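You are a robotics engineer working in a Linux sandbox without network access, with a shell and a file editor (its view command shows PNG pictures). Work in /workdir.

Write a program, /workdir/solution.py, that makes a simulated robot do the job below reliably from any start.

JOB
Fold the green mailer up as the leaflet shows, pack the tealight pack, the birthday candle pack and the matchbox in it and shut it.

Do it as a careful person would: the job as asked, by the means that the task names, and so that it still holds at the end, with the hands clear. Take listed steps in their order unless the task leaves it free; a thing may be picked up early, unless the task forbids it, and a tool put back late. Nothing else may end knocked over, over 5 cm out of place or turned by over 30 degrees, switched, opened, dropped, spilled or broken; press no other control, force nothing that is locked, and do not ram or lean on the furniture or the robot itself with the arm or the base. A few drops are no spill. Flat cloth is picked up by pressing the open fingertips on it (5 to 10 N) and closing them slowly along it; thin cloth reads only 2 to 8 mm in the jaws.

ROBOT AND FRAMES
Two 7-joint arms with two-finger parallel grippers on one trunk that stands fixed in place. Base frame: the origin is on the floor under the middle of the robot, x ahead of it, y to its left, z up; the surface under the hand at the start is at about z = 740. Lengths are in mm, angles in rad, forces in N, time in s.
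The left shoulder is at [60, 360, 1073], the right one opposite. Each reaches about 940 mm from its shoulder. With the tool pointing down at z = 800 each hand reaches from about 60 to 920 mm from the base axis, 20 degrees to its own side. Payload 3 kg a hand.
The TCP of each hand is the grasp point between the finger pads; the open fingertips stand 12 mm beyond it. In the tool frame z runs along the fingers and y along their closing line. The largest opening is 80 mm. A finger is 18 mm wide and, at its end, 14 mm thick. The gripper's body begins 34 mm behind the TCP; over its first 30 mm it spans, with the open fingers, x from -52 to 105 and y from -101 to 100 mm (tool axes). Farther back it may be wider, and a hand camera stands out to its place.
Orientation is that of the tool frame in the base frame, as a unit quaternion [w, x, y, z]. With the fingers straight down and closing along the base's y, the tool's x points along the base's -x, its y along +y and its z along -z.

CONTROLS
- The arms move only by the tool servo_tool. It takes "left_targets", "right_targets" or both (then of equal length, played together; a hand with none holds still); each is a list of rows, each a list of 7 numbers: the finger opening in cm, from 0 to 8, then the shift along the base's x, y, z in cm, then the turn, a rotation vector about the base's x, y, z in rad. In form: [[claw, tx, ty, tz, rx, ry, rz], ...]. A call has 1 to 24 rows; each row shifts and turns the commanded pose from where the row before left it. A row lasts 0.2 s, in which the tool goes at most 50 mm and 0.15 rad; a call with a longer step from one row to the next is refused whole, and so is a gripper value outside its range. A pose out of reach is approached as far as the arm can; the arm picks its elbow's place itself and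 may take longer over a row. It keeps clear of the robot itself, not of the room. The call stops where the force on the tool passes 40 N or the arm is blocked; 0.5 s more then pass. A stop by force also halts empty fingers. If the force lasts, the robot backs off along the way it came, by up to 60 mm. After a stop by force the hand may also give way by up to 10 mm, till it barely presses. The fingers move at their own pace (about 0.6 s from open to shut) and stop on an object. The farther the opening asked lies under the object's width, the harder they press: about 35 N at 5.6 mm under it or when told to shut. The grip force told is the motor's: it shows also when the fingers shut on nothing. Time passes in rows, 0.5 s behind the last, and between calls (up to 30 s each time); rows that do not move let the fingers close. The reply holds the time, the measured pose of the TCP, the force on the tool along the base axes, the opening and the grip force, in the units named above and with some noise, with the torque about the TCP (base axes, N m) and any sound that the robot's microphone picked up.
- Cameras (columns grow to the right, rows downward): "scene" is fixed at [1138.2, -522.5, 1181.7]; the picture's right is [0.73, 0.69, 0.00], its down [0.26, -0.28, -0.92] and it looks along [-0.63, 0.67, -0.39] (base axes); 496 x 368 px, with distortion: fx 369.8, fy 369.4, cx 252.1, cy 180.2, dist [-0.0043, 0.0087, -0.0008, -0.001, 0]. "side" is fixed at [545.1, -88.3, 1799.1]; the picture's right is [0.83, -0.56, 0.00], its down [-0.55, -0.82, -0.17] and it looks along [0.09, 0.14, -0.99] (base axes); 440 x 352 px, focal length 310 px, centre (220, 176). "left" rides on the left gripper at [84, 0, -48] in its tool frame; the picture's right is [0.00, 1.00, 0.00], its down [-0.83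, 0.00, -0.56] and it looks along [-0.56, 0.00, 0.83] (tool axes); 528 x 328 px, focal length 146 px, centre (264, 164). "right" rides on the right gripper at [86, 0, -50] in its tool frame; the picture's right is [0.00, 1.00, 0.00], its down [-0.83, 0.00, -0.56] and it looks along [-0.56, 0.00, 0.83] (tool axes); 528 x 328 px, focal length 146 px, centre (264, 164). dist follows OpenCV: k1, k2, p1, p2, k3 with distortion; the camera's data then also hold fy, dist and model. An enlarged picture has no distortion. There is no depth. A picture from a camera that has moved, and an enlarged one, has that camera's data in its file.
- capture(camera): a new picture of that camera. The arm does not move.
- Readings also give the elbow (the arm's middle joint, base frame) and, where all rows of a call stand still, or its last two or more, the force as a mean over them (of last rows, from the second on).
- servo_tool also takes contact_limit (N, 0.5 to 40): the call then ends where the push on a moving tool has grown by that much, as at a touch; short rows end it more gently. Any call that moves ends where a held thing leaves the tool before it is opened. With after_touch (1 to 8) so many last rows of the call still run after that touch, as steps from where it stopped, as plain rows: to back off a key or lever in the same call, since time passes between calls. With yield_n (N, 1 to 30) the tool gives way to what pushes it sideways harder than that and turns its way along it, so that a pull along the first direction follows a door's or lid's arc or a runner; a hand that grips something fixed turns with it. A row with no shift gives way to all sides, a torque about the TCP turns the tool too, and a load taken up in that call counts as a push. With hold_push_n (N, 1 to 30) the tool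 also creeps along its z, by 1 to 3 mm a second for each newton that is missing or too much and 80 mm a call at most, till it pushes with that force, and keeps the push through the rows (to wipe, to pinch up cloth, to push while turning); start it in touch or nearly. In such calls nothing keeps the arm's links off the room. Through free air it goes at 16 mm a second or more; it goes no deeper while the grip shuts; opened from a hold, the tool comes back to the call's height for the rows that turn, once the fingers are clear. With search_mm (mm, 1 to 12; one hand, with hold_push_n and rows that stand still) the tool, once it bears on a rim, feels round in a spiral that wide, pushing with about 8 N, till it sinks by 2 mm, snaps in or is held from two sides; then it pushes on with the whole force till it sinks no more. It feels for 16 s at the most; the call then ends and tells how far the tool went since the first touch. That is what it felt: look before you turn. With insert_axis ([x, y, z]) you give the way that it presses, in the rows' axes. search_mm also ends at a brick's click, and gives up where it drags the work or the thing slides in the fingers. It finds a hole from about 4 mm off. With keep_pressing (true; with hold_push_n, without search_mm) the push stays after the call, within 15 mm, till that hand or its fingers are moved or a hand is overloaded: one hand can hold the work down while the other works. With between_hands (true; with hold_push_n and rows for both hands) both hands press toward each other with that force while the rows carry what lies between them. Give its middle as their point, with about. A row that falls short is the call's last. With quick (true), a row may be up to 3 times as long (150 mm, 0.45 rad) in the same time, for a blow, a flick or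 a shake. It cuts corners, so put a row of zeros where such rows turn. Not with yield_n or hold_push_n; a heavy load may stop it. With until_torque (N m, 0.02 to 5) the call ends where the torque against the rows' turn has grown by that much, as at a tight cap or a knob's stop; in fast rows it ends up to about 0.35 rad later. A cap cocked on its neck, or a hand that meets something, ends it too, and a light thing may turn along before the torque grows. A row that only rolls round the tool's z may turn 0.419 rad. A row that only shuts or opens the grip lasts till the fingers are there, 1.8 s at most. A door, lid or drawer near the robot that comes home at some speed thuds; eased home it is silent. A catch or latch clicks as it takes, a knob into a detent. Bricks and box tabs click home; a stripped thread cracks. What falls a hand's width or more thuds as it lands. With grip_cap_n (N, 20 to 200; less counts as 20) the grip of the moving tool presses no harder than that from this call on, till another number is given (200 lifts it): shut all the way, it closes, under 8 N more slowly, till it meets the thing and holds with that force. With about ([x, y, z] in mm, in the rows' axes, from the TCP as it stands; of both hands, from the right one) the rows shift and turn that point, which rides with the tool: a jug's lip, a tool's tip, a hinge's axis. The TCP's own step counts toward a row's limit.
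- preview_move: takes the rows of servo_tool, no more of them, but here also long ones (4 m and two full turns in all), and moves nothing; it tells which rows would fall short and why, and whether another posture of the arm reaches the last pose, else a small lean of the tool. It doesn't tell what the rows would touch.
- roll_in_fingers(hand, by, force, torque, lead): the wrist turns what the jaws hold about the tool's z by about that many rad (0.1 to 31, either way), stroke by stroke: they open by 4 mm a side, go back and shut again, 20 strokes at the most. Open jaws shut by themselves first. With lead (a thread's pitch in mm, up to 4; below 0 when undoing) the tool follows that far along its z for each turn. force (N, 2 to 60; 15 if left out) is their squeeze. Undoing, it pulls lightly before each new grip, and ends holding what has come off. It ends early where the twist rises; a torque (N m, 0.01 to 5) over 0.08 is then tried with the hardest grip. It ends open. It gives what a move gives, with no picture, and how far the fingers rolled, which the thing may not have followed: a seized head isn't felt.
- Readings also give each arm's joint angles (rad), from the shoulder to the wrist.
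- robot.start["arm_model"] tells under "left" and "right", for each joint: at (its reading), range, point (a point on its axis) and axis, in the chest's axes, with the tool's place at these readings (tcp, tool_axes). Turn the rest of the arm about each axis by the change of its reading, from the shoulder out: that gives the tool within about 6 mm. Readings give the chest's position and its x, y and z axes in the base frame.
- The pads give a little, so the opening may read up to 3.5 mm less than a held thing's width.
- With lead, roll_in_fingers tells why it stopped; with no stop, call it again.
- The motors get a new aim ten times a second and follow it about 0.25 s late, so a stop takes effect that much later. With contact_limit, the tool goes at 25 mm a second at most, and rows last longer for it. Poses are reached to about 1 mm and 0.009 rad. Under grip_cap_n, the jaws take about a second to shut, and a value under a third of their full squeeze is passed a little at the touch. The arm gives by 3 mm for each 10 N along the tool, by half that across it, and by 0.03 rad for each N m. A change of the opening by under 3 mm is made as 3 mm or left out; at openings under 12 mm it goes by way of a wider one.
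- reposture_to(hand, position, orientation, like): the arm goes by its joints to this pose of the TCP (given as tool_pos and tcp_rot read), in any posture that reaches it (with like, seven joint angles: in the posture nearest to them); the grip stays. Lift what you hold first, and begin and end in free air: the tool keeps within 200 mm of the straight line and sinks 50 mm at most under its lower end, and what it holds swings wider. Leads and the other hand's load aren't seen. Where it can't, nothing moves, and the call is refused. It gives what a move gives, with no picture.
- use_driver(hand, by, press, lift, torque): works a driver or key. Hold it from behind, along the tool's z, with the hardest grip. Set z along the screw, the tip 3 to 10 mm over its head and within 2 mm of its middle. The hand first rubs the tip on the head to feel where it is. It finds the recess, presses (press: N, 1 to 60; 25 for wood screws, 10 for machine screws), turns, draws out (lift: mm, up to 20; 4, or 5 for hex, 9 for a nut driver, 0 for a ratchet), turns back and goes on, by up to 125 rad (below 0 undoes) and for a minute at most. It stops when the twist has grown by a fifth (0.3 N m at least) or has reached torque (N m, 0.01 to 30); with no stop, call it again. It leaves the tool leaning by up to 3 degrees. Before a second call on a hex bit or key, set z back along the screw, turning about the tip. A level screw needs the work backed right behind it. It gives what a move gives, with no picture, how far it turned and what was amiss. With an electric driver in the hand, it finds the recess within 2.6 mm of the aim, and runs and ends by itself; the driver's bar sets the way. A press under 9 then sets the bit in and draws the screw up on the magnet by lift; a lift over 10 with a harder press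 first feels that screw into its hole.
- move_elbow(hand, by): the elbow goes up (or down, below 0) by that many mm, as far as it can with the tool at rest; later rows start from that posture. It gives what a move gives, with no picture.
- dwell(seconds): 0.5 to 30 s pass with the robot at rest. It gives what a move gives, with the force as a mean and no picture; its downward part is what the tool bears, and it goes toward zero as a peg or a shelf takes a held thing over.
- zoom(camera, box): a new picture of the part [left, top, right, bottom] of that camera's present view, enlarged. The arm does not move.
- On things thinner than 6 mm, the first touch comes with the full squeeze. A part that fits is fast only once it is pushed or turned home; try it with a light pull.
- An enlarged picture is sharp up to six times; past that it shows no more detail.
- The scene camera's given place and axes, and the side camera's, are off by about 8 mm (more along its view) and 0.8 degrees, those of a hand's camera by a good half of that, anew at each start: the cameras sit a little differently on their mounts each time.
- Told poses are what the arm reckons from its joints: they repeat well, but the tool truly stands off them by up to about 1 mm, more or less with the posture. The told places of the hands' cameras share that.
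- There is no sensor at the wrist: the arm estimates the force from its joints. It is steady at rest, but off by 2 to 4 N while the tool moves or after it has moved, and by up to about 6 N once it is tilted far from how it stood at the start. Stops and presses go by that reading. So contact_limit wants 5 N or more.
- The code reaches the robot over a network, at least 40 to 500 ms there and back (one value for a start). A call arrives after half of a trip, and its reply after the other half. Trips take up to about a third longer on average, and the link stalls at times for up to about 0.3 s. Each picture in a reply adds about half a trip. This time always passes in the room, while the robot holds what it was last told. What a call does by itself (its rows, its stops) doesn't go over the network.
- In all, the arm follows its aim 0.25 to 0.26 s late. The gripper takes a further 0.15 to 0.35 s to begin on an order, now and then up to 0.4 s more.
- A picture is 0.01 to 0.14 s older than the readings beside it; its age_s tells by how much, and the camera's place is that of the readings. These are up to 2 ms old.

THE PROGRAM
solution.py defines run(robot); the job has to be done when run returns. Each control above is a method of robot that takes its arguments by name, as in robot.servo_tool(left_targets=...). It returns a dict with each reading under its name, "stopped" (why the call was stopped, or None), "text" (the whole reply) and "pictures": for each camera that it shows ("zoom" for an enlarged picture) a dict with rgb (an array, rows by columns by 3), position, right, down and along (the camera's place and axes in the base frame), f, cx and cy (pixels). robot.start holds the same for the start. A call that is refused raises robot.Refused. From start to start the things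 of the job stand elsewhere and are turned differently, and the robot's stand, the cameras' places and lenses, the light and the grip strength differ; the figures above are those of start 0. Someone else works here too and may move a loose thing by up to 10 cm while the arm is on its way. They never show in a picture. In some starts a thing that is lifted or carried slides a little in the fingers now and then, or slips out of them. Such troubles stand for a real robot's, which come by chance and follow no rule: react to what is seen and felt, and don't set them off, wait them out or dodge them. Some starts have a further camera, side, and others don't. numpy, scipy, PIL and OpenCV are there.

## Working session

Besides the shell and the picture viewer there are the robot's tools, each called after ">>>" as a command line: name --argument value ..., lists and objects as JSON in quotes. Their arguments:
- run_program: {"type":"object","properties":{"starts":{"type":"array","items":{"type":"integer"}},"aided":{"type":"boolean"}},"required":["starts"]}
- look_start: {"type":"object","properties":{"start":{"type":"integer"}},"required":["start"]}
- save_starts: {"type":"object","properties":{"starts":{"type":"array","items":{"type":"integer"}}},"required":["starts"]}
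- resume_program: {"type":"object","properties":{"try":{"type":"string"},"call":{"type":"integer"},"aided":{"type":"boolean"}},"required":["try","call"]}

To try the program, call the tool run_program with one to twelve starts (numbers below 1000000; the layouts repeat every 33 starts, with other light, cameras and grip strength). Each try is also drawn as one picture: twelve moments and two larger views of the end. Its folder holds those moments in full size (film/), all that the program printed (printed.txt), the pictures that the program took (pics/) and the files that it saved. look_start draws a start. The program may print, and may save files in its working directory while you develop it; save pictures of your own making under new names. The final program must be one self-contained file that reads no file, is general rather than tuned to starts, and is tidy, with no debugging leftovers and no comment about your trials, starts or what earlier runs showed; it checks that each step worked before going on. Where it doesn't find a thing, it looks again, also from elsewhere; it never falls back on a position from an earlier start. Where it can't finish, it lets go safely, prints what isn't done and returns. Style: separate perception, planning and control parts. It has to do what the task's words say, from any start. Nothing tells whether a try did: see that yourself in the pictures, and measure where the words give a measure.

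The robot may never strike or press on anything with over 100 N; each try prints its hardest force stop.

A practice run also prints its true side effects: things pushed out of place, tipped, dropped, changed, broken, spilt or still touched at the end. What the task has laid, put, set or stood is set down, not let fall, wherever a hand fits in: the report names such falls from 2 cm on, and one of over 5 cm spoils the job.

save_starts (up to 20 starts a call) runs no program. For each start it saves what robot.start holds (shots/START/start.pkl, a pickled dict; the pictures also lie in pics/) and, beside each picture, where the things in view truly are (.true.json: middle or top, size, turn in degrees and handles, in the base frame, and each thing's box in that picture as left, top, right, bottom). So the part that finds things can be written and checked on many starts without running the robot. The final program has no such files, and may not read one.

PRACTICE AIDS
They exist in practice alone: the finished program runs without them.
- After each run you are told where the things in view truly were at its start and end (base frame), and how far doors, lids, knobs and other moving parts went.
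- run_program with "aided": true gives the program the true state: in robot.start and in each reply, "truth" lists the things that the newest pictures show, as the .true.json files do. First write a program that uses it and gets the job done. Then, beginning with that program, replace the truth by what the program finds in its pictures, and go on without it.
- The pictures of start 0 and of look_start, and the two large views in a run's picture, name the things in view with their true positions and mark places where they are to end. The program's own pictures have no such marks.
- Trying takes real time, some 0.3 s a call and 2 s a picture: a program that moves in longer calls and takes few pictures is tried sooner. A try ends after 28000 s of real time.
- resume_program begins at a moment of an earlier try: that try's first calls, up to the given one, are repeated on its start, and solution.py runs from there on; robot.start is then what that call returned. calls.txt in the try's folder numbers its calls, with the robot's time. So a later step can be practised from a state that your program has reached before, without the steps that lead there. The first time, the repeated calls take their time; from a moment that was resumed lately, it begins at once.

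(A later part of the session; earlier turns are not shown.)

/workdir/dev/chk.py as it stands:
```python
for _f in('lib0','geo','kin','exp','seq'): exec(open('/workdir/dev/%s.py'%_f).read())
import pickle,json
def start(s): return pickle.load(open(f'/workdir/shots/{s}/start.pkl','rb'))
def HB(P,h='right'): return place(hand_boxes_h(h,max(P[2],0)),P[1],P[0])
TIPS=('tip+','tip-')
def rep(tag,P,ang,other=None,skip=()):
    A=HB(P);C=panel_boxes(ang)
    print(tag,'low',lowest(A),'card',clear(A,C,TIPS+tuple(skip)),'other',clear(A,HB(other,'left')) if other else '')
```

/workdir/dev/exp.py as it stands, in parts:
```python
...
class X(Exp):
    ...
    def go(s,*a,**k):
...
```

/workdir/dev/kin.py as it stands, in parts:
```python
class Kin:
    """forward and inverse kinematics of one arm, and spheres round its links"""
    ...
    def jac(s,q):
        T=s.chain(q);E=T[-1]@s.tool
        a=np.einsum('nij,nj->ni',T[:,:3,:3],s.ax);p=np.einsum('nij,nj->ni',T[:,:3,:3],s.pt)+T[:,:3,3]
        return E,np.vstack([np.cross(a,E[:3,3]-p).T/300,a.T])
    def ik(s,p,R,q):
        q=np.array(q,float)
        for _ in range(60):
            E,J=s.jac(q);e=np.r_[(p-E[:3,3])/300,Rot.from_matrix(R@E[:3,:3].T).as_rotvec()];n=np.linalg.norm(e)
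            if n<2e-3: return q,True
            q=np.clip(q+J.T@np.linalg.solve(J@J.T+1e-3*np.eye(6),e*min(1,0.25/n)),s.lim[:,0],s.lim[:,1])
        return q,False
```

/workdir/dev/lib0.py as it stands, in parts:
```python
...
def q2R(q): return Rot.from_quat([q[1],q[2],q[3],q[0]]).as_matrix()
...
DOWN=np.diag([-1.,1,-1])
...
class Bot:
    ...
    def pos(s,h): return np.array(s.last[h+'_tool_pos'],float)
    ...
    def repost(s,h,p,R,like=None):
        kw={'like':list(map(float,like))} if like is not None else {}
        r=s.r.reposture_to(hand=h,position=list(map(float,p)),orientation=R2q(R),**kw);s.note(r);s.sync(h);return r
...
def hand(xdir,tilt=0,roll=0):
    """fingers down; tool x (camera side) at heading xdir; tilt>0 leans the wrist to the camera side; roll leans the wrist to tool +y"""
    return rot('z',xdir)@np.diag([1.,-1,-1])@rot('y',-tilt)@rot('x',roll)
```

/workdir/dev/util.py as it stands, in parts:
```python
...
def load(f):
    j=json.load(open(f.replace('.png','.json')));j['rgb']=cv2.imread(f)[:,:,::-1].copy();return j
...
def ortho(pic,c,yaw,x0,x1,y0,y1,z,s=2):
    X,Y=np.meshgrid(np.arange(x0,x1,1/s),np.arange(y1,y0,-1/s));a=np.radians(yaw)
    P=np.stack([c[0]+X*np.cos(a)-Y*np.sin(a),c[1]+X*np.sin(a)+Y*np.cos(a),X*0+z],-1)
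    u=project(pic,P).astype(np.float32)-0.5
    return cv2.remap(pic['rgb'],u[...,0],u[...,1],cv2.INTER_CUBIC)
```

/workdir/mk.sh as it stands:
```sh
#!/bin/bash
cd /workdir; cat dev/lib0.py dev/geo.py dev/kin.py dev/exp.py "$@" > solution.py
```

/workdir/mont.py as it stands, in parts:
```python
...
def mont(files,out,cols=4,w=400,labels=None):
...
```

View /workdir/start0/pics/000_scene.png

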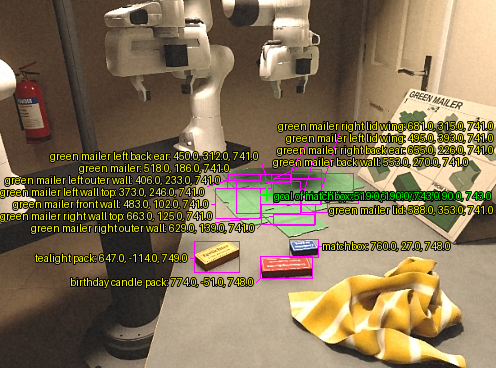

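```bash
cd /workdir; ls runs; ls runs/003_start0/pics runs/002_start0/pics runs/001_start0/pics 2>/dev/null; cat dev/util.py; cat last.sh mont.py; python3 -c "
import json
t=json.load(open('shots/0/pics/000_side.true.json'))
print(json.dumps(t)[:5000])"
```

```text
002_start0
003_start0
004_start0
005_start0
006_start0
007_start0
008_start0
009_start0
010_start0
011_start0
012_start0
013_start0
014_start0
015_start0
016_start0
017_start0
018_start0
019_start0
020_start0
021_start0
022_start0
023_start0
024_start0
runs/002_start0/pics:
000_left.json
000_left.png
000_right.json
000_right.png
000_scene.json
000_scene.png
000_side.json
000_side.png
001_zoom.json
001_zoom.png
002_zoom.json
002_zoom.png
003_zoom.json
003_zoom.png
004_zoom.json
004_zoom.png
005_zoom.json
005_zoom.png

runs/003_start0/pics:
000_left.json
000_left.png
000_right.json
000_right.png
000_scene.json
000_scene.png
000_side.json
000_side.png
002_left.json
002_left.png
003_zoom.json
003_zoom.png
004_zoom.json
004_zoom.png
005_zoom.json
005_zoom.png
006_zoom.json
006_zoom.png
009_left.json
009_left.png
010_zoom.json
010_zoom.png
012_scene.json
012_scene.png
013_zoom.json
013_zoom.png
014_zoom.json
014_zoom.png
016_zoom.json
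016_zoom.png
017_zoom.json
017_zoom.png
import json,cv2,numpy as np
def load(f):
    j=json.load(open(f.replace('.png','.json')));j['rgb']=cv2.imread(f)[:,:,::-1].copy();return j
def project(pic,P):
    d=np.array(P,float)-np.array(pic['position'])
    z=d@np.array(pic['along'])
    return np.stack([pic['cx']+pic['f']*(d@np.array(pic['right']))/z,pic['cy']+pic['f']*(d@np.array(pic['down']))/z],-1)
def ortho(pic,c,yaw,x0,x1,y0,y1,z,s=2):
    X,Y=np.meshgrid(np.arange(x0,x1,1/s),np.arange(y1,y0,-1/s));a=np.radians(yaw)
    P=np.stack([c[0]+X*np.cos(a)-Y*np.sin(a),c[1]+X*np.sin(a)+Y*np.cos(a),X*0+z],-1)
    u=project(pic,P).astype(np.float32)-0.5
    return cv2.remap(pic['rgb'],u[...,0],u[...,1],cv2.INTER_CUBIC)
#!/bin/bash
# usage: last.sh cols width [n pics]
d=$(ls -d runs/* | tail -1); echo $d
python3 mont.py /tmp/m.png ${1:-3} ${2:-450} $(ls $d/pics/*.png | grep -v /000_ | tail -${3:-12})
import sys,cv2,numpy as np
def mont(files,out,cols=4,w=400,labels=None):
    ims=[]
    for i,f in enumerate(files):
        im=cv2.imread(f) if isinstance(f,str) else f
        if im is None: im=np.zeros((300,400,3),np.uint8)
        h=int(im.shape[0]*w/im.shape[1]); im=cv2.resize(im,(w,h),interpolation=cv2.INTER_AREA if w<im.shape[1] else cv2.INTER_CUBIC)
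        lab=labels[i] if labels else ('/'.join(f.split('/')[-3:]) if isinstance(f,str) else str(i))
        cv2.putText(im,lab,(3,12),cv2.FONT_HERSHEY_SIMPLEX,0.4,(0,255,255),1)
        ims.append(im)
    H=max(i.shape[0] for i in ims)
    ims=[np.vstack([i,np.zeros((H-i.shape[0],w,3),np.uint8)]) for i in ims]
    while len(ims)%cols: ims.append(np.zeros((H,w,3),np.uint8))
    cv2.imwrite(out,np.vstack([np.hstack(ims[i:i+cols]) for i in range(0,len(ims),cols)]))
if __name__=='__main__':
    mont(sys.argv[4:],sys.argv[1],int(sys.argv[2]),int(sys.argv[3]))
{"time_s": 0.0, "things": [{"name": "green mailer", "centre": [518.0, 186.0, 741.0], "size": [176.0, 118.0, 3.0], "yaw": -23.0, "tilt": 0, "foot_top_z": [740.0, 743.0], "box": [144, 146, 199, 189]}, {"name": "tealight pack", "centre": [647.0, -114.0, 749.0], "size": [82.0, 42.0, 19.0], "yaw": 82.0, "tilt": 0, "foot_top_z": [740.0, 759.0], "box": [240, 204, 261, 231]}, {"name": "green mailer inside", "top": [519.0, 190.0, 743.0], "size": [132.0, 91.0], "yaw": -23.0}, {"name": "birthday candle pack", "centre": [774.0, -51.0, 748.0], "size": [95.0, 40.0, 17.0], "yaw": -132.0, "tilt": 0, "foot_top_z": [740.0, 757.0], "box": [263, 168, 278, 196]}, {"name": "matchbox", "centre": [760.0, 27.0, 748.0], "size": [53.0, 36.0, 16.0], "yaw": -127.0, "tilt": 0, "foot_top_z": [740.0, 756.0], "box": [248, 158, 260, 174]}, {"name": "green mailer back wall", "centre": [553.0, 270.0, 741.0], "moves": "turns", "axis": [0.92, -0.39, 0.0], "pivot": [541.0, 240.0, 741.0], "now": -0.0, "shut_open": [90.0, 0.0], "box": [142, 129, 192, 155]}, {"name": "green mailer left back ear", "centre": [450.0, 312.0, 741.0], "handles": [[429.0, 316.0, 741.0]], "moves": "turns", "axis": [0.39, 0.92, 0.0], "pivot": [475.0, 304.0, 741.0], "now": 0.0, "shut_open":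 [90.0, 0.0], "box": [128, 139, 145, 157]}, {"name": "green mailer lid", "centre": [588.0, 353.0, 741.0], "moves": "turns", "axis": [0.92, -0.39, 0.0], "pivot": [566.0, 300.0, 741.0], "now": -0.0, "shut_open": [90.0, 0.0], "box": [144, 100, 187, 138]}, {"name": "green mailer right back ear", "centre": [655.0, 226.0, 741.0], "handles": [[673.0, 215.0, 741.0]], "moves": "turns", "axis": [-0.39, -0.92, 0.0], "pivot": [632.0, 238.0, 741.0], "now": 0.0, "shut_open": [90.0, 0.0], "box": [189, 129, 207, 146]}, {"name": "green mailer left outer wall", "centre": [406.0, 233.0, 741.0], "moves": "turns", "axis": [0.39, 0.92, 0.0], "pivot": [436.0, 220.0, 741.0], "now": -0.0, "shut_open": [90.0, 0.0], "box": [126, 156, 149, 192]}, {"name": "green mailer left lid wing", "centre": [495.0, 393.0, 741.0], "handles": [[477.0, 413.0, 741.0]], "moves": "turns", "axis": [0.39, 0.92, 0.0], "pivot": [516.0, 381.0, 741.0], "now": 0.0, "shut_open": [90.0, 0.0], "box": [126, 121, 144, 137]}, {"name": "green mailer right outer wall", "centre": [629.0, 139.0, 741.0], "moves": "turns", "axis": [-0.39, -0.92, 0.0], "pivot": [599.0, 152.0, 741.0], "now": -0.0, "shut_open": [90.0, 0.0], "box": [193, 143, 218, 179]}, {"name": "green mailer right lid wing", "centre": [681.0, 315.0, 741.0], "handles": [[708.0, 317.0, 741.0]], "moves": "turns", "axis": [-0.39, -0.92, 0.0], "pivot": [658.0, 322.0, 741.0], "now": 0.0, "shut_open": [90.0, 0.0], "box": [182, 102, 200, 129]}, {"name": "green mailer left wall top", "centre": [373.0, 246.0, 741.0], "moves": "turns", "axis": [0.39, 0.92, 0.0], "pivot": [376.0, 245.0, 741.0], "now": 0.0, "shut_open": [90.0, 0.0], "box": [124, 160, 130, 191]}, {"name": "green mailer front wall", "centre": [483.0, 102.0, 741.0], "moves": "turns", "axis": [-0.92, 0.39, 0.0], "pivot":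 [495.0, 131.0, 741.0], "now": 0.0, "shut_open": [90.0, 0.0], "box": [150, 179, 202, 206]}, {"name": "green mailer right wall top", "centre": [663.0, 125.0, 741.0], "moves": "turns", "axis": [-0.39, -0.92, 0.0], "pivot": [659.0, 127.0, 741.0], "now": 0.0, "shut_open": [90.0, 0.0], "box": [212, 143, 219, 174]}]}
```

```bash
cd /workdir; python3 mont.py /tmp/m.png 2 760 runs/002_start0/pics/00[1-4]_zoom.png; python3 - <<'E'
import sys;sys.path.insert(0,'dev')
from util import *
p=load('runs/003_start0/pics/002_left.png');print({k:v for k,v in p.items() if k!='rgb'})
for n in ('003','004','005','006'):
    p=load(f'runs/003_start0/pics/{n}_zoom.png');print({k:v for k,v in p.items() if k!='rgb'},p['rgb'].shape)
E
```

```text
{'position': [531.9, 219.6, 1058.4], 'right': [-0.9195, 0.3932, 0.0032], 'down': [0.3932, 0.9195, 0.0042], 'along': [-0.0013, 0.0051, -1.0], 'f': 145.6, 'cx': 264.0, 'cy': 164.0, 'age_s': 0.032}
{'position': [531.9, 219.7, 1058.3], 'right': [-0.9191, 0.3941, 0.0027], 'down': [0.3941, 0.9191, 0.0046], 'along': [-0.0007, 0.0053, -1.0], 'f': 298.6, 'cx': 261.9, 'cy': 274.7, 'age_s': 0.026} (328, 528, 3)
{'position': [531.9, 219.7, 1058.3], 'right': [-0.919, 0.3944, 0.0025], 'down': [0.3944, 0.919, 0.0048], 'along': [-0.0005, 0.0054, -1.0], 'f': 298.6, 'cx': 261.9, 'cy': 28.7, 'age_s': 0.042} (328, 528, 3)
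{'position': [531.9, 219.7, 1058.2], 'right': [-0.9189, 0.3946, 0.0025], 'down': [0.3946, 0.9189, 0.0049], 'along': [-0.0004, 0.0055, -1.0], 'f': 769.0, 'cx': 654.7, 'cy': 285.4, 'age_s': 0.036} (328, 528, 3)
{'position': [531.9, 219.7, 1058.2], 'right': [-0.9189, 0.3947, 0.0025], 'down': [0.3947, 0.9189, 0.0049], 'along': [-0.0004, 0.0055, -1.0], 'f': 769.0, 'cx': -137.3, 'cy': 285.4, 'age_s': 0.039} (328, 528, 3)
```

View /tmp/m.png

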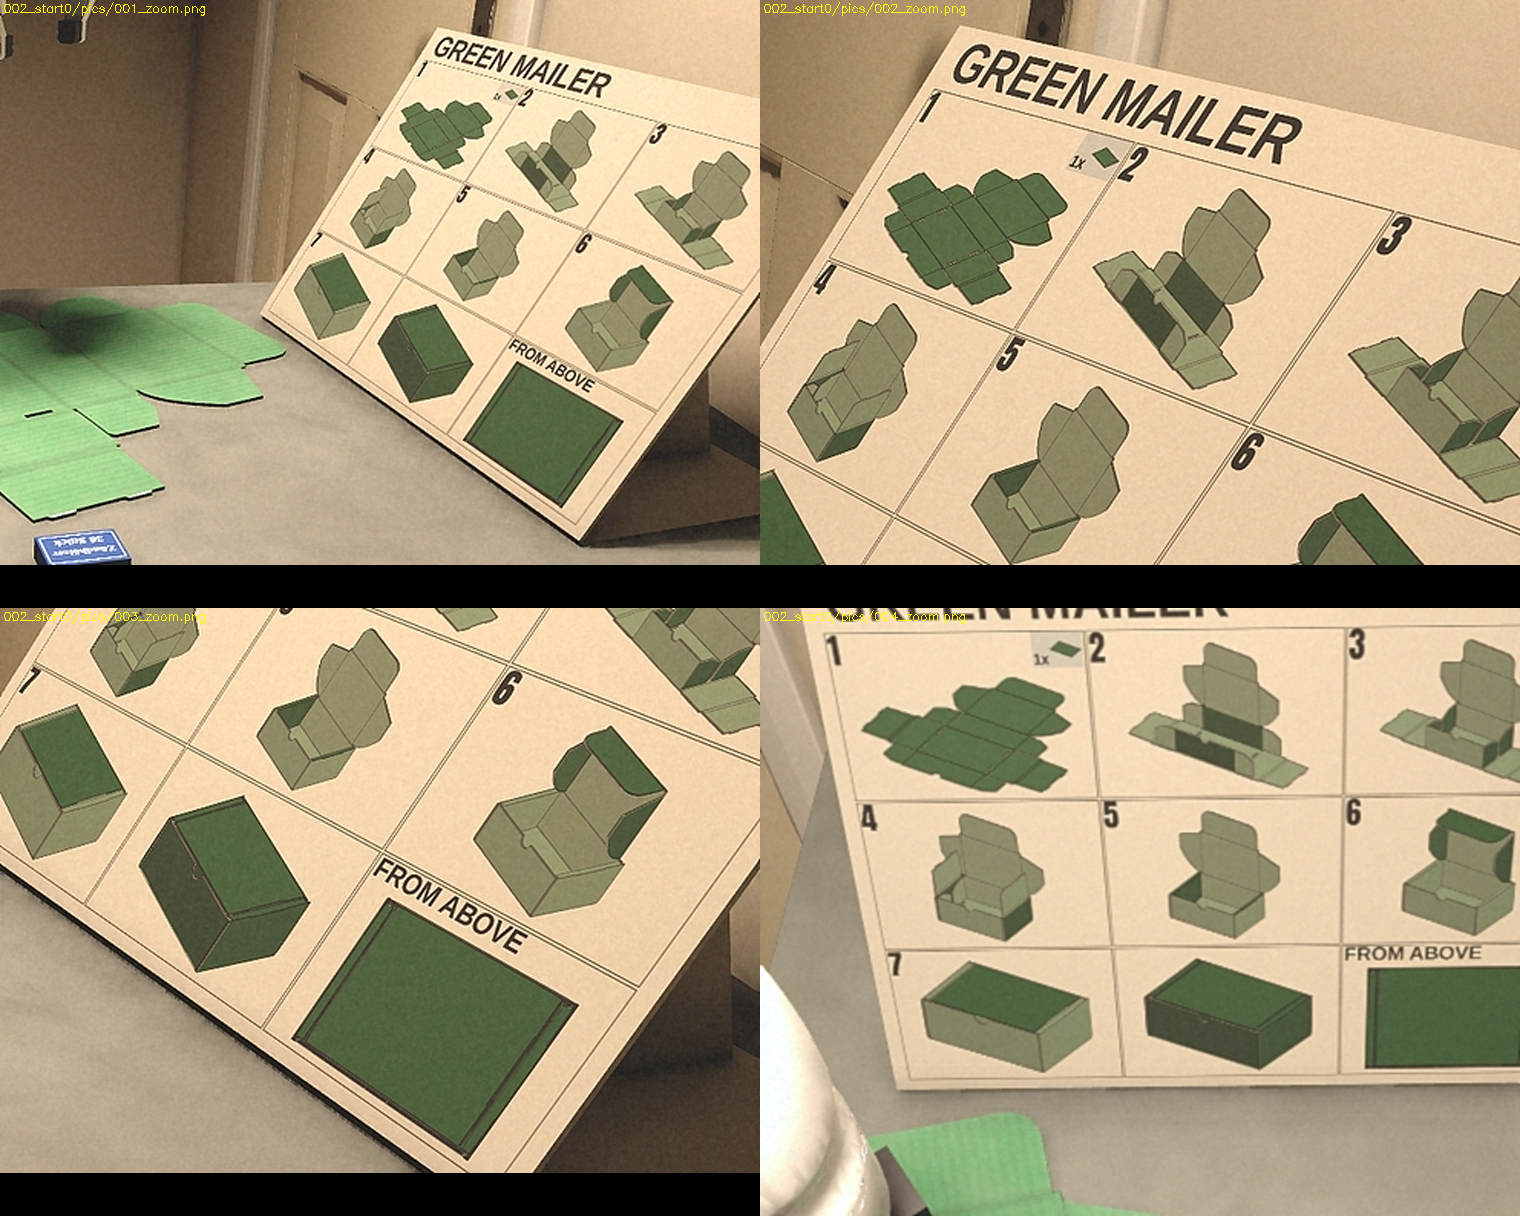

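```bash
cd /workdir; python3 - <<'E'
import sys;sys.path.insert(0,'dev');sys.path.insert(0,'.')
from util import *
from mont import mont
ims=[];lab=[]
for s in range(20):
    p=load(f'shots/{s}/pics/000_side.png')
    im=ortho(p,(0,0),0,-50,1150,-650,750,740,0.3)[:,:,::-1].copy()
    f=lambda x,y:(int((x+50)*.3),int((750-y)*.3))
    for y in(360,-360): cv2.circle(im,f(60,y),6,(0,0,255),2)
    cv2.drawMarker(im,f(500,0),(255,0,0),cv2.MARKER_CROSS,10)
    t=[t for t in json.load(open(f'shots/{s}/pics/000_side.true.json'))['things'] if t['name']=='green mailer']
    ims.append(im);lab.append(str(s)+' '+(str(t[0]['centre'][:2])+str(t[0]['yaw']) if t else ''))
mont(ims,'/tmp/m.png',5,360,lab)
E
```

```text
(no output)
```

View /tmp/m.png

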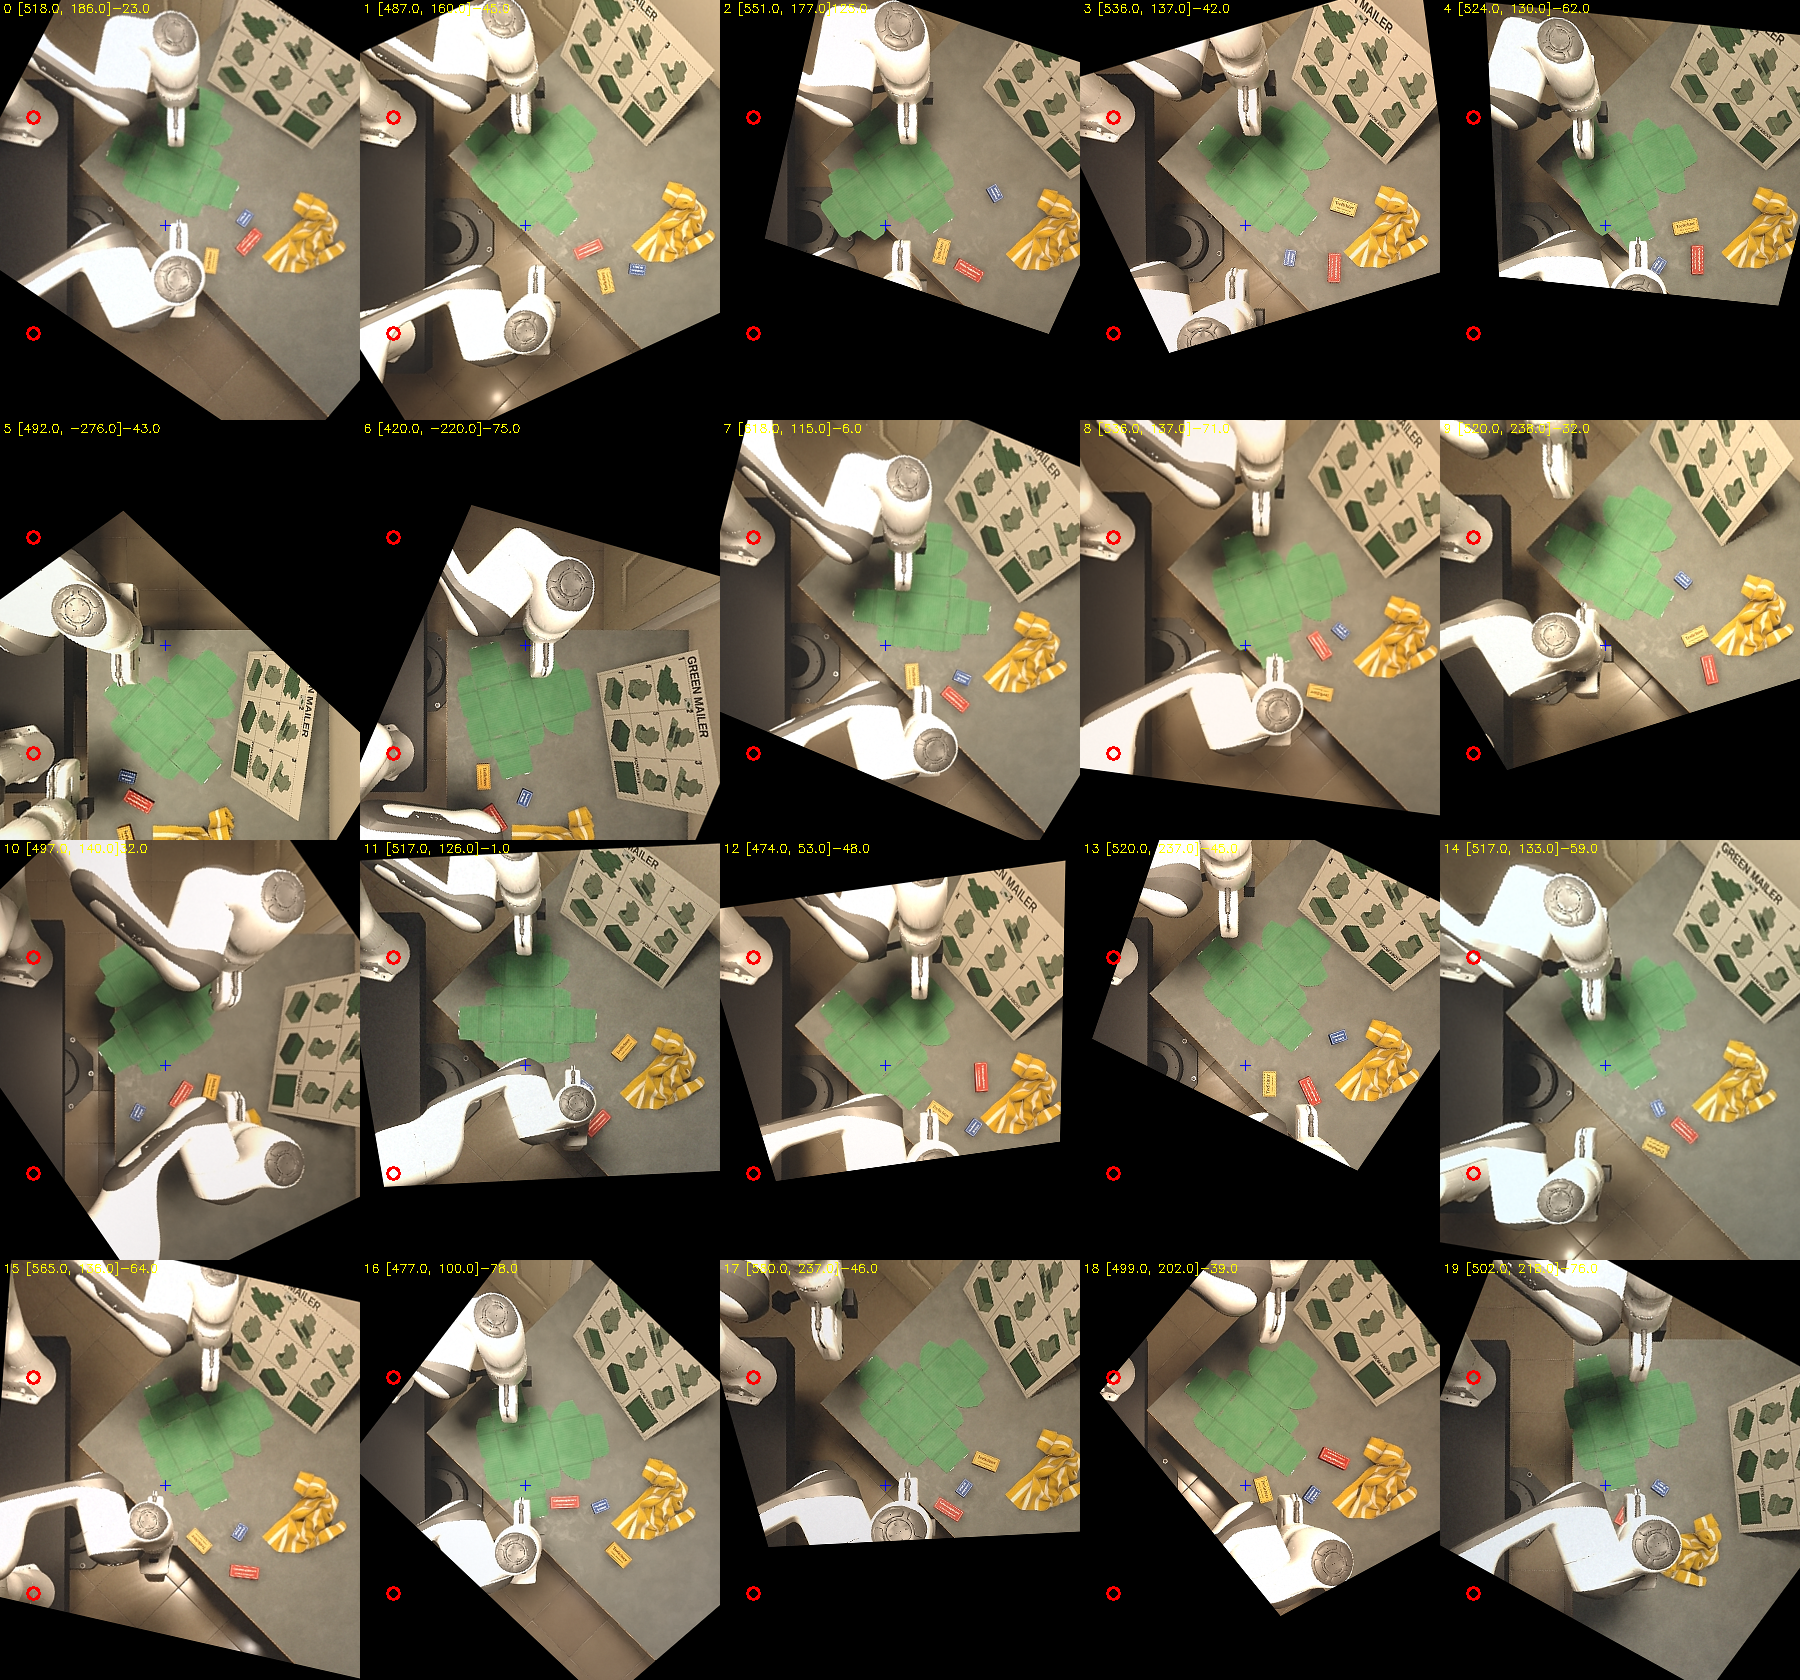

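```bash
cd /workdir; python3 - <<'E'
import sys;sys.path.insert(0,'dev');sys.path.insert(0,'.')
from util import *
p=load('runs/003_start0/pics/003_zoom.png');q=load('runs/003_start0/pics/004_zoom.png')
for a in (p,q):
    k=1.04;a['f']*=k
s=3
A=ortho(p,(518,186),-23,-240,240,-140,310,743,s);B=ortho(q,(518,186),-23,-240,240,-140,310,743,s)
im=np.where((A.sum(2,keepdims=True)>0)&(np.arange(A.shape[0])[:,None,None]<(310-30)*s),A,B)[:,:,::-1].copy()
for x in range(-240,241,20):
    cv2.line(im,((x+240)*s,0),((x+240)*s,8),(0,0,255),1);cv2.putText(im,str(x),((x+240)*s-10,20),0,.35,(0,0,255))
for y in range(-140,311,20):
    cv2.line(im,(0,(310-y)*s),(8,(310-y)*s),(0,0,255),1);cv2.putText(im,str(y),(10,(310-y)*s+4),0,.35,(0,0,255))
for x in range(-240,241,20):
    for y in range(-140,311,20): cv2.circle(im,((x+240)*s,(310-y)*s),1,(0,0,255),-1)
cv2.imwrite('/tmp/m.png',im)
E
```

```text
(no output)
```

View /tmp/m.png

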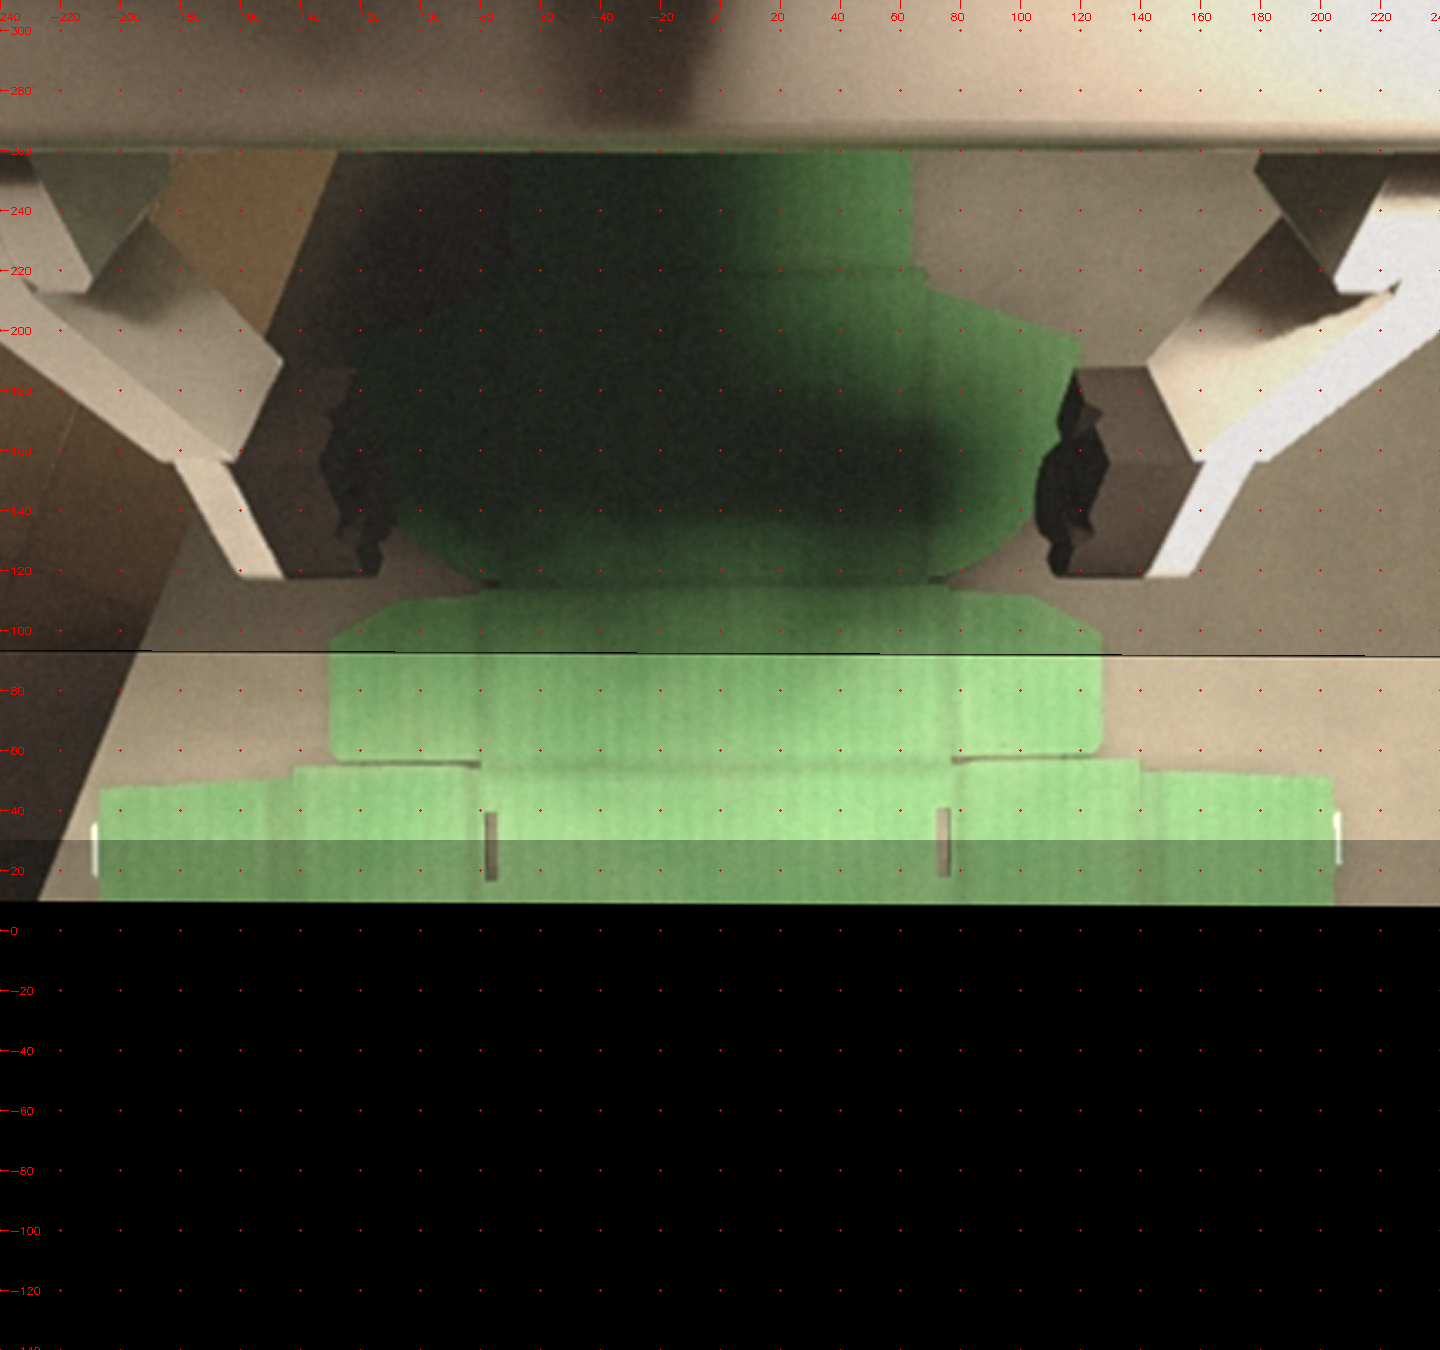

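```bash
cd /workdir; cat > dev/e11.py <<'E'
import pickle
def main(b):
    log=[]
    def rec(tag):
        log.append((tag,{h:(b.q(h),b.pos(h),q2R(b.last[h+'_tcp_rot'])) for h in('left','right')},b.last['time_s']))
    rec('start')
    b.go(right=((400,-450,1080),DOWN,80));rec('r')
    seq=[((450,300,1080),hand(180,0)),((450,300,950),hand(180,-38)),((550,150,950),hand(240,-38)),((650,50,950),hand(270,-20)),((500,100,950),hand(120,0,30)),((400,250,1000),hand(90,-45)),((450,300,1080),hand(180,0))]
    for p,R in seq:
        b.go(left=(p,R,80));rec('go')
        b.go(left=(p,R,80),hold=15);rec('still')
    k=b.kin['left']
    for d in (0.7,-0.7):
        q=b.q('left').copy();q[0]+=d;q[2]-=d;q,ok=k.ik(np.array([450,300,1080.]),hand(180,0),q)
        r=b.repost('left',(450,300,1080),hand(180,0),q);print(ok,q.round(2).tolist(),b.q('left').round(2).tolist(),r['text'][:200]);rec('repost')
        b.go(left=((450,300,1080),hand(180,0),80),hold=15);rec('still')
        b.go(left=((550,200,950),hand(180,-20),80));rec('go')
        b.go(left=((450,300,1080),hand(180,0),80));rec('go')
    pickle.dump(log,open('qlog.pkl','wb'))
    print(k.lim.tolist())
E
./mk.sh dev/seq.py dev/e11.py
```

```text
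(no output)
```

>>> run_program --starts '[0]' --aided true

```text
start 0: the program ran to its end; ended at 67 s after 23 calls; force stops 0; side effects: none; picture: runs/025_start0/film.png
truly, at the start (base frame, mm): green mailer middle [518.0, 186.0, 741.0], turned -23.0 degrees; tealight pack middle [647.0, -114.0, 749.0], turned 82.0 degrees; green mailer inside top [519.0, 190.0, 743.0], turned -23.0 degrees; birthday candle pack middle [774.0, -51.0, 748.0], turned -132.0 degrees; matchbox middle [760.0, 27.0, 748.0], turned -127.0 degrees; green mailer back wall middle [553.0, 270.0, 741.0], turned to -0.0 degrees (shut 90.0, open 0.0); green mailer left back ear middle [450.0, 312.0, 741.0], turned to 0.0 degrees (shut 90.0, open 0.0); green mailer lid middle [588.0, 353.0, 741.0], turned to -0.0 degrees (shut 90.0, open 0.0); green mailer right back ear middle [655.0, 226.0, 741.0], turned to 0.0 degrees (shut 90.0, open 0.0); green mailer left outer wall middle [406.0, 233.0, 741.0], turned to -0.0 degrees (shut 90.0, open 0.0); green mailer left lid wing middle [495.0, 393.0, 741.0], turned to 0.0 degrees (shut 90.0, open 0.0); green mailer right outer wall middle [629.0, 139.0, 741.0], turned to -0.0 degrees (shut 90.0, open 0.0); green mailer right lid wing middle [681.0, 315.0, 741.0], turned to 0.0 degrees (shut 90.0, open 0.0); green mailer left wall top middle [373.0, 246.0, 741.0], turned to 0.0 degrees (shut 90.0, open 0.0); green mailer front wall middle [483.0, 102.0, 741.0], turned to 0.0 degrees (shut 90.0, open 0.0); green mailer right wall top middle [663.0, 125.0, 741.0], turned to 0.0 degrees (shut 90.0, open 0.0)
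truly, at the end (base frame, mm): green mailer middle [518.0, 186.0, 741.0], turned -23.0 degrees; tealight pack middle [647.0, -114.0, 749.0], turned 82.0 degrees; green mailer inside top [519.0, 190.0, 743.0], turned -23.0 degrees; birthday candle pack middle [774.0, -51.0, 748.0], turned -132.0 degrees; matchbox middle [760.0, 27.0, 748.0], turned -127.0 degrees; green mailer left back ear middle [450.0, 312.0, 741.0], turned to 0.0 degrees (shut 90.0, open 0.0); green mailer left outer wall middle [406.0, 233.0, 741.0], turned to -0.0 degrees (shut 90.0, open 0.0); green mailer left wall top middle [373.0, 246.0, 741.0], turned to 0.0 degrees (shut 90.0, open 0.0); green mailer left lid wing middle [495.0, 393.0, 741.0], turned to 0.0 degrees (shut 90.0, open 0.0); green mailer back wall middle [553.0, 270.0, 741.0], turned to -0.0 degrees (shut 90.0, open 0.0); green mailer left inner wall middle [341.0, 260.0, 741.0], turned to 0.0 degrees (shut 90.0, open 0.0); green mailer lid middle [588.0, 353.0, 741.0], turned to -0.0 degrees (shut 90.0, open 0.0); green mailer left front ear middle [380.0, 146.0, 741.0], turned to -0.0 degrees (shut 90.0, open 0.0); green mailer front wall middle [483.0, 102.0, 741.0], turned to 0.0 degrees (shut 90.0, open 0.0); green mailer tuck flap middle [621.0, 433.0, 741.0], turned to -0.0 degrees (shut 90.0, open 0.0); green mailer right back ear middle [655.0, 226.0, 741.0], turned to 0.0 degrees (shut 90.0, open 0.0)
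truly, parts that move: green mailer back wall turns from 90 (shut) to 0 (open) degrees: -0 at the start, -0 to -0 on the way, -0 at the end; green mailer left back ear turns from 90 (shut) to 0 (open) degrees: 0 at the start, 0 to 0 on the way, 0 at the end; green mailer lid turns from 90 (shut) to 0 (open) degrees: -0 at the start, -0 to -0 on the way, -0 at the end; green mailer right back ear turns from 90 (shut) to 0 (open) degrees: 0 at the start, 0 to 0 on the way, 0 at the end; green mailer left outer wall turns from 90 (shut) to 0 (open) degrees: -0 at the start, -0 to -0 on the way, -0 at the end; green mailer left lid wing turns from 90 (shut) to 0 (open) degrees: 0 at the start, 0 to 0 on the way, 0 at the end; green mailer right outer wall turns from 90 (shut) to 0 (open) degrees: -0 at the start, -0 to -0 on the way, -0 at the end; green mailer right lid wing turns from 90 (shut) to 0 (open) degrees: 0 at the start, 0 to 0 on the way, 0 at the end
True [0.55, -0.51, -0.37, 2.52, -0.2, 1.11, 0.32] [0.55, -0.51, -0.37, 2.52, -0.19, 1.11, 0.31] time_s: 49.7
left_tool_pos: [449.9, 300.6, 1080.3]
left_tcp_rot: [0.0, 0.0, 1.0, -0.002]
left_ft_force: [-0.1, -0.6, -1.1]
left_torque: [0.08, -0.02, -0.05]
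left_width: 80.0
left_finger_force: 0.1
lef
True [-0.02, -0.48, 0.16, 2.53, 0.08, 1.09, 0.08] [-0.02, -0.49, 0.16, 2.53, 0.08, 1.09, 0.08] time_s: 60.0
left_tool_pos: [449.9, 300.0, 1080.5]
left_tcp_rot: [0.002, 0.001, 1.0, 0.002]
left_ft_force: [0.0, -0.2, -0.9]
left_torque: [-0.06, 0.05, -0.02]
left_width: 80.0
left_finger_force: 0.1
l
[[-2.86234, 2.86234], [-1.72788, 1.72788], [-2.86234, 2.86234], [0.10472, 3.03687], [-2.86234, 2.86234], [-0.57596, 3.12414], [-3.64774, 2.07694]]
```

```bash
cd /workdir; cat > /tmp/a.py <<'E'
exec(open('dev/chk.py').read())
np.set_printoptions(precision=2)
import glob
log=pickle.load(open(glob.glob('runs/025_start0/**/qlog.pkl',recursive=True)[0],'rb'))
k=Kin(start(0),'left')
def track(q,a,b):
    sl=Slerp([0,1],Rot.from_matrix([a[1],b[1]]))
    for t in np.linspace(0,1,20)[1:]: q,_=k.ik(a[0]+(b[0]-a[0])*t,sl(t).as_matrix(),q)
    return q
for (t0,A,_),(t1,B,tt) in zip(log,log[1:]):
    a,b=A['left'],B['left']
    q=track(a[0],a[1:],b[1:])
    print(t1,'%.1f'%tt,b[0],'minnorm diff',q-b[0],'fk err',np.linalg.norm(k.jac(b[0])[0][:3,3]-b[1]).round(1))
print(k.pt,k.ax,k.tool,k.q0)
k=Kin(start(0),'right');print(k.pt,k.ax,k.lim)
E
python3 /tmp/a.py
```

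```text
r 3.0 [ 0.11 -0.13  0.09  2.35  0.02  0.93  0.2 ] minnorm diff [-0.  0. -0. -0. -0.  0.  0.] fk err 0.8
go 5.0 [ 0.1  -0.47  0.05  2.52  0.03  1.09  0.13] minnorm diff [ 0.  0. -0.  0.  0. -0.  0.] fk err 0.6
still 9.5 [ 0.1  -0.48  0.05  2.53  0.03  1.09  0.13] minnorm diff [ 0.  0.  0. -0.  0. -0.  0.] fk err 0.6
go 11.2 [0.09 0.12 0.03 2.23 0.07 1.46 0.08] minnorm diff [-0. -0. -0.  0.  0. -0.  0.] fk err 0.4
still 15.0 [0.09 0.12 0.03 2.23 0.07 1.46 0.09] minnorm diff [-0.  0. -0. -0.  0. -0. -0.] fk err 0.7
go 17.2 [0.16 0.24 0.07 2.11 0.69 1.13 0.86] minnorm diff [ 0.  0. -0. -0.  0.  0. -0.] fk err 0.6
still 21.0 [0.16 0.24 0.07 2.11 0.69 1.13 0.85] minnorm diff [-0.  0.  0. -0.  0.  0.  0.] fk err 0.4
go 22.6 [0.43 0.43 0.01 1.84 0.45 0.78 1.69] minnorm diff [ 0.  0. -0. -0.  0.  0.  0.] fk err 0.5
still 26.4 [0.42 0.43 0.01 1.84 0.46 0.78 1.69] minnorm diff [ 0.  0. -0. -0. -0.  0.  0.] fk err 0.3
go 30.8 [ 0.07  0.23  0.34  2.1   0.37  1.17 -0.84] minnorm diff [-0.  0.  0. -0. -0.  0. -0.] fk err 0.4
still 34.6 [ 0.07  0.23  0.34  2.1   0.37  1.17 -0.84] minnorm diff [ 0.  0. -0.  0.  0. -0. -0.] fk err 0.7
go 37.1 [ 0.2  -0.23  0.41  2.54 -0.56  1.33 -0.7 ] minnorm diff [-0.01 -0.    0.01 -0.    0.   -0.    0.  ] fk err 0.6
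still 40.9 [ 0.2  -0.22  0.41  2.54 -0.56  1.34 -0.7 ] minnorm diff [ 0. -0.  0. -0.  0. -0. -0.] fk err 0.7
go 44.1 [-0.02 -0.49  0.16  2.53  0.09  1.09  0.09] minnorm diff [-0.01 -0.    0.01 -0.    0.    0.   -0.  ] fk err 0.6
still 47.9 [-0.02 -0.49  0.16  2.53  0.08  1.09  0.09] minnorm diff [ 0. -0. -0. -0. -0. -0.  0.] fk err 0.7
repost 49.7 [ 0.55 -0.51 -0.37  2.52 -0.19  1.11  0.31] minnorm diff [-0.57  0.03  0.53  0.    0.28 -0.01 -0.23] fk err 0.4
still 53.5 [ 0.55 -0.51 -0.36  2.52 -0.2   1.11  0.32] minnorm diff [ 0. -0. -0. -0. -0.  0.  0.] fk err 0.3
go 55.1 [ 0.63  0.26 -0.36  2.03  0.19  1.22  0.16] minnorm diff [ 0.01 -0.   -0.01  0.    0.   -0.   -0.  ] fk err 0.6
go 57.5 [ 0.57 -0.51 -0.38  2.52 -0.21  1.1   0.33] minnorm diff [-0.02  0.    0.02  0.    0.01 -0.   -0.01] fk err 0.4
repost 60.0 [-0.02 -0.49  0.16  2.53  0.08  1.09  0.08] minnorm diff [ 0.59 -0.03 -0.54 -0.   -0.29  0.02  0.24] fk err 0.5
still 63.8 [-0.02 -0.48  0.16  2.53  0.09  1.09  0.08] minnorm diff [ 0.  0. -0. -0. -0.  0. -0.] fk err 0.5
go 65.5 [0.04 0.25 0.26 2.04 0.04 1.2  0.28] minnorm diff [-0.   -0.    0.01  0.   -0.   -0.    0.  ] fk err 0.6
go 67.1 [-0.02 -0.48  0.16  2.53  0.09  1.09  0.07] minnorm diff [-0.  0.  0.  0.  0. -0. -0.] fk err 0.6
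[[  59.9  360.1 1073. ]
 [  59.9  360.1 1073. ]
 [  18.6  364.8 1386.2]
 [  98.6  348.1 1397.1]
 [ 448.4  277.8 1232.8]
 [ 448.4  277.8 1232.8]
 [ 534.7  260.7 1125.8]] [[ 0.    0.   -1.  ]
 [ 0.11  0.99  0.  ]
 [ 0.13 -0.01 -0.99]
 [ 0.2   0.98  0.01]
 [-0.79  0.16  0.6 ]
 [ 0.19  0.98  0.  ]
 [-0.   -0.    1.  ]] [[  -1.     0.     0.   534.7]
 [   0.     1.     0.   260.7]
 [  -0.     0.    -1.  1025.8]
 [   0.     0.     0.     1. ]] [ 0.11 -0.13  0.09  2.35  0.02  0.93  0.19]
[[  59.9 -359.9 1073. ]
 [  59.9 -359.9 1073. ]
 [  50.3 -363.5 1388.8]
 [ 124.4 -327.3 1391.5]
 [ 463.3 -162.5 1280.8]
 [ 463.3 -162.5 1280.8]
 [ 542.6 -124.  1173.9]] [[ 0.    0.    1.  ]
 [-0.35  0.94  0.  ]
 [-0.03 -0.01  1.  ]
 [-0.44  0.9  -0.  ]
 [ 0.79  0.38 -0.48]
 [-0.44  0.9   0.  ]
 [ 0.    0.   -1.  ]] [[-2.86  2.86]
 [-1.73  1.73]
 [-2.86  2.86]
 [ 0.1   3.04]
 [-2.86  2.86]
 [-0.58  3.12]
 [-3.65  2.08]]
```

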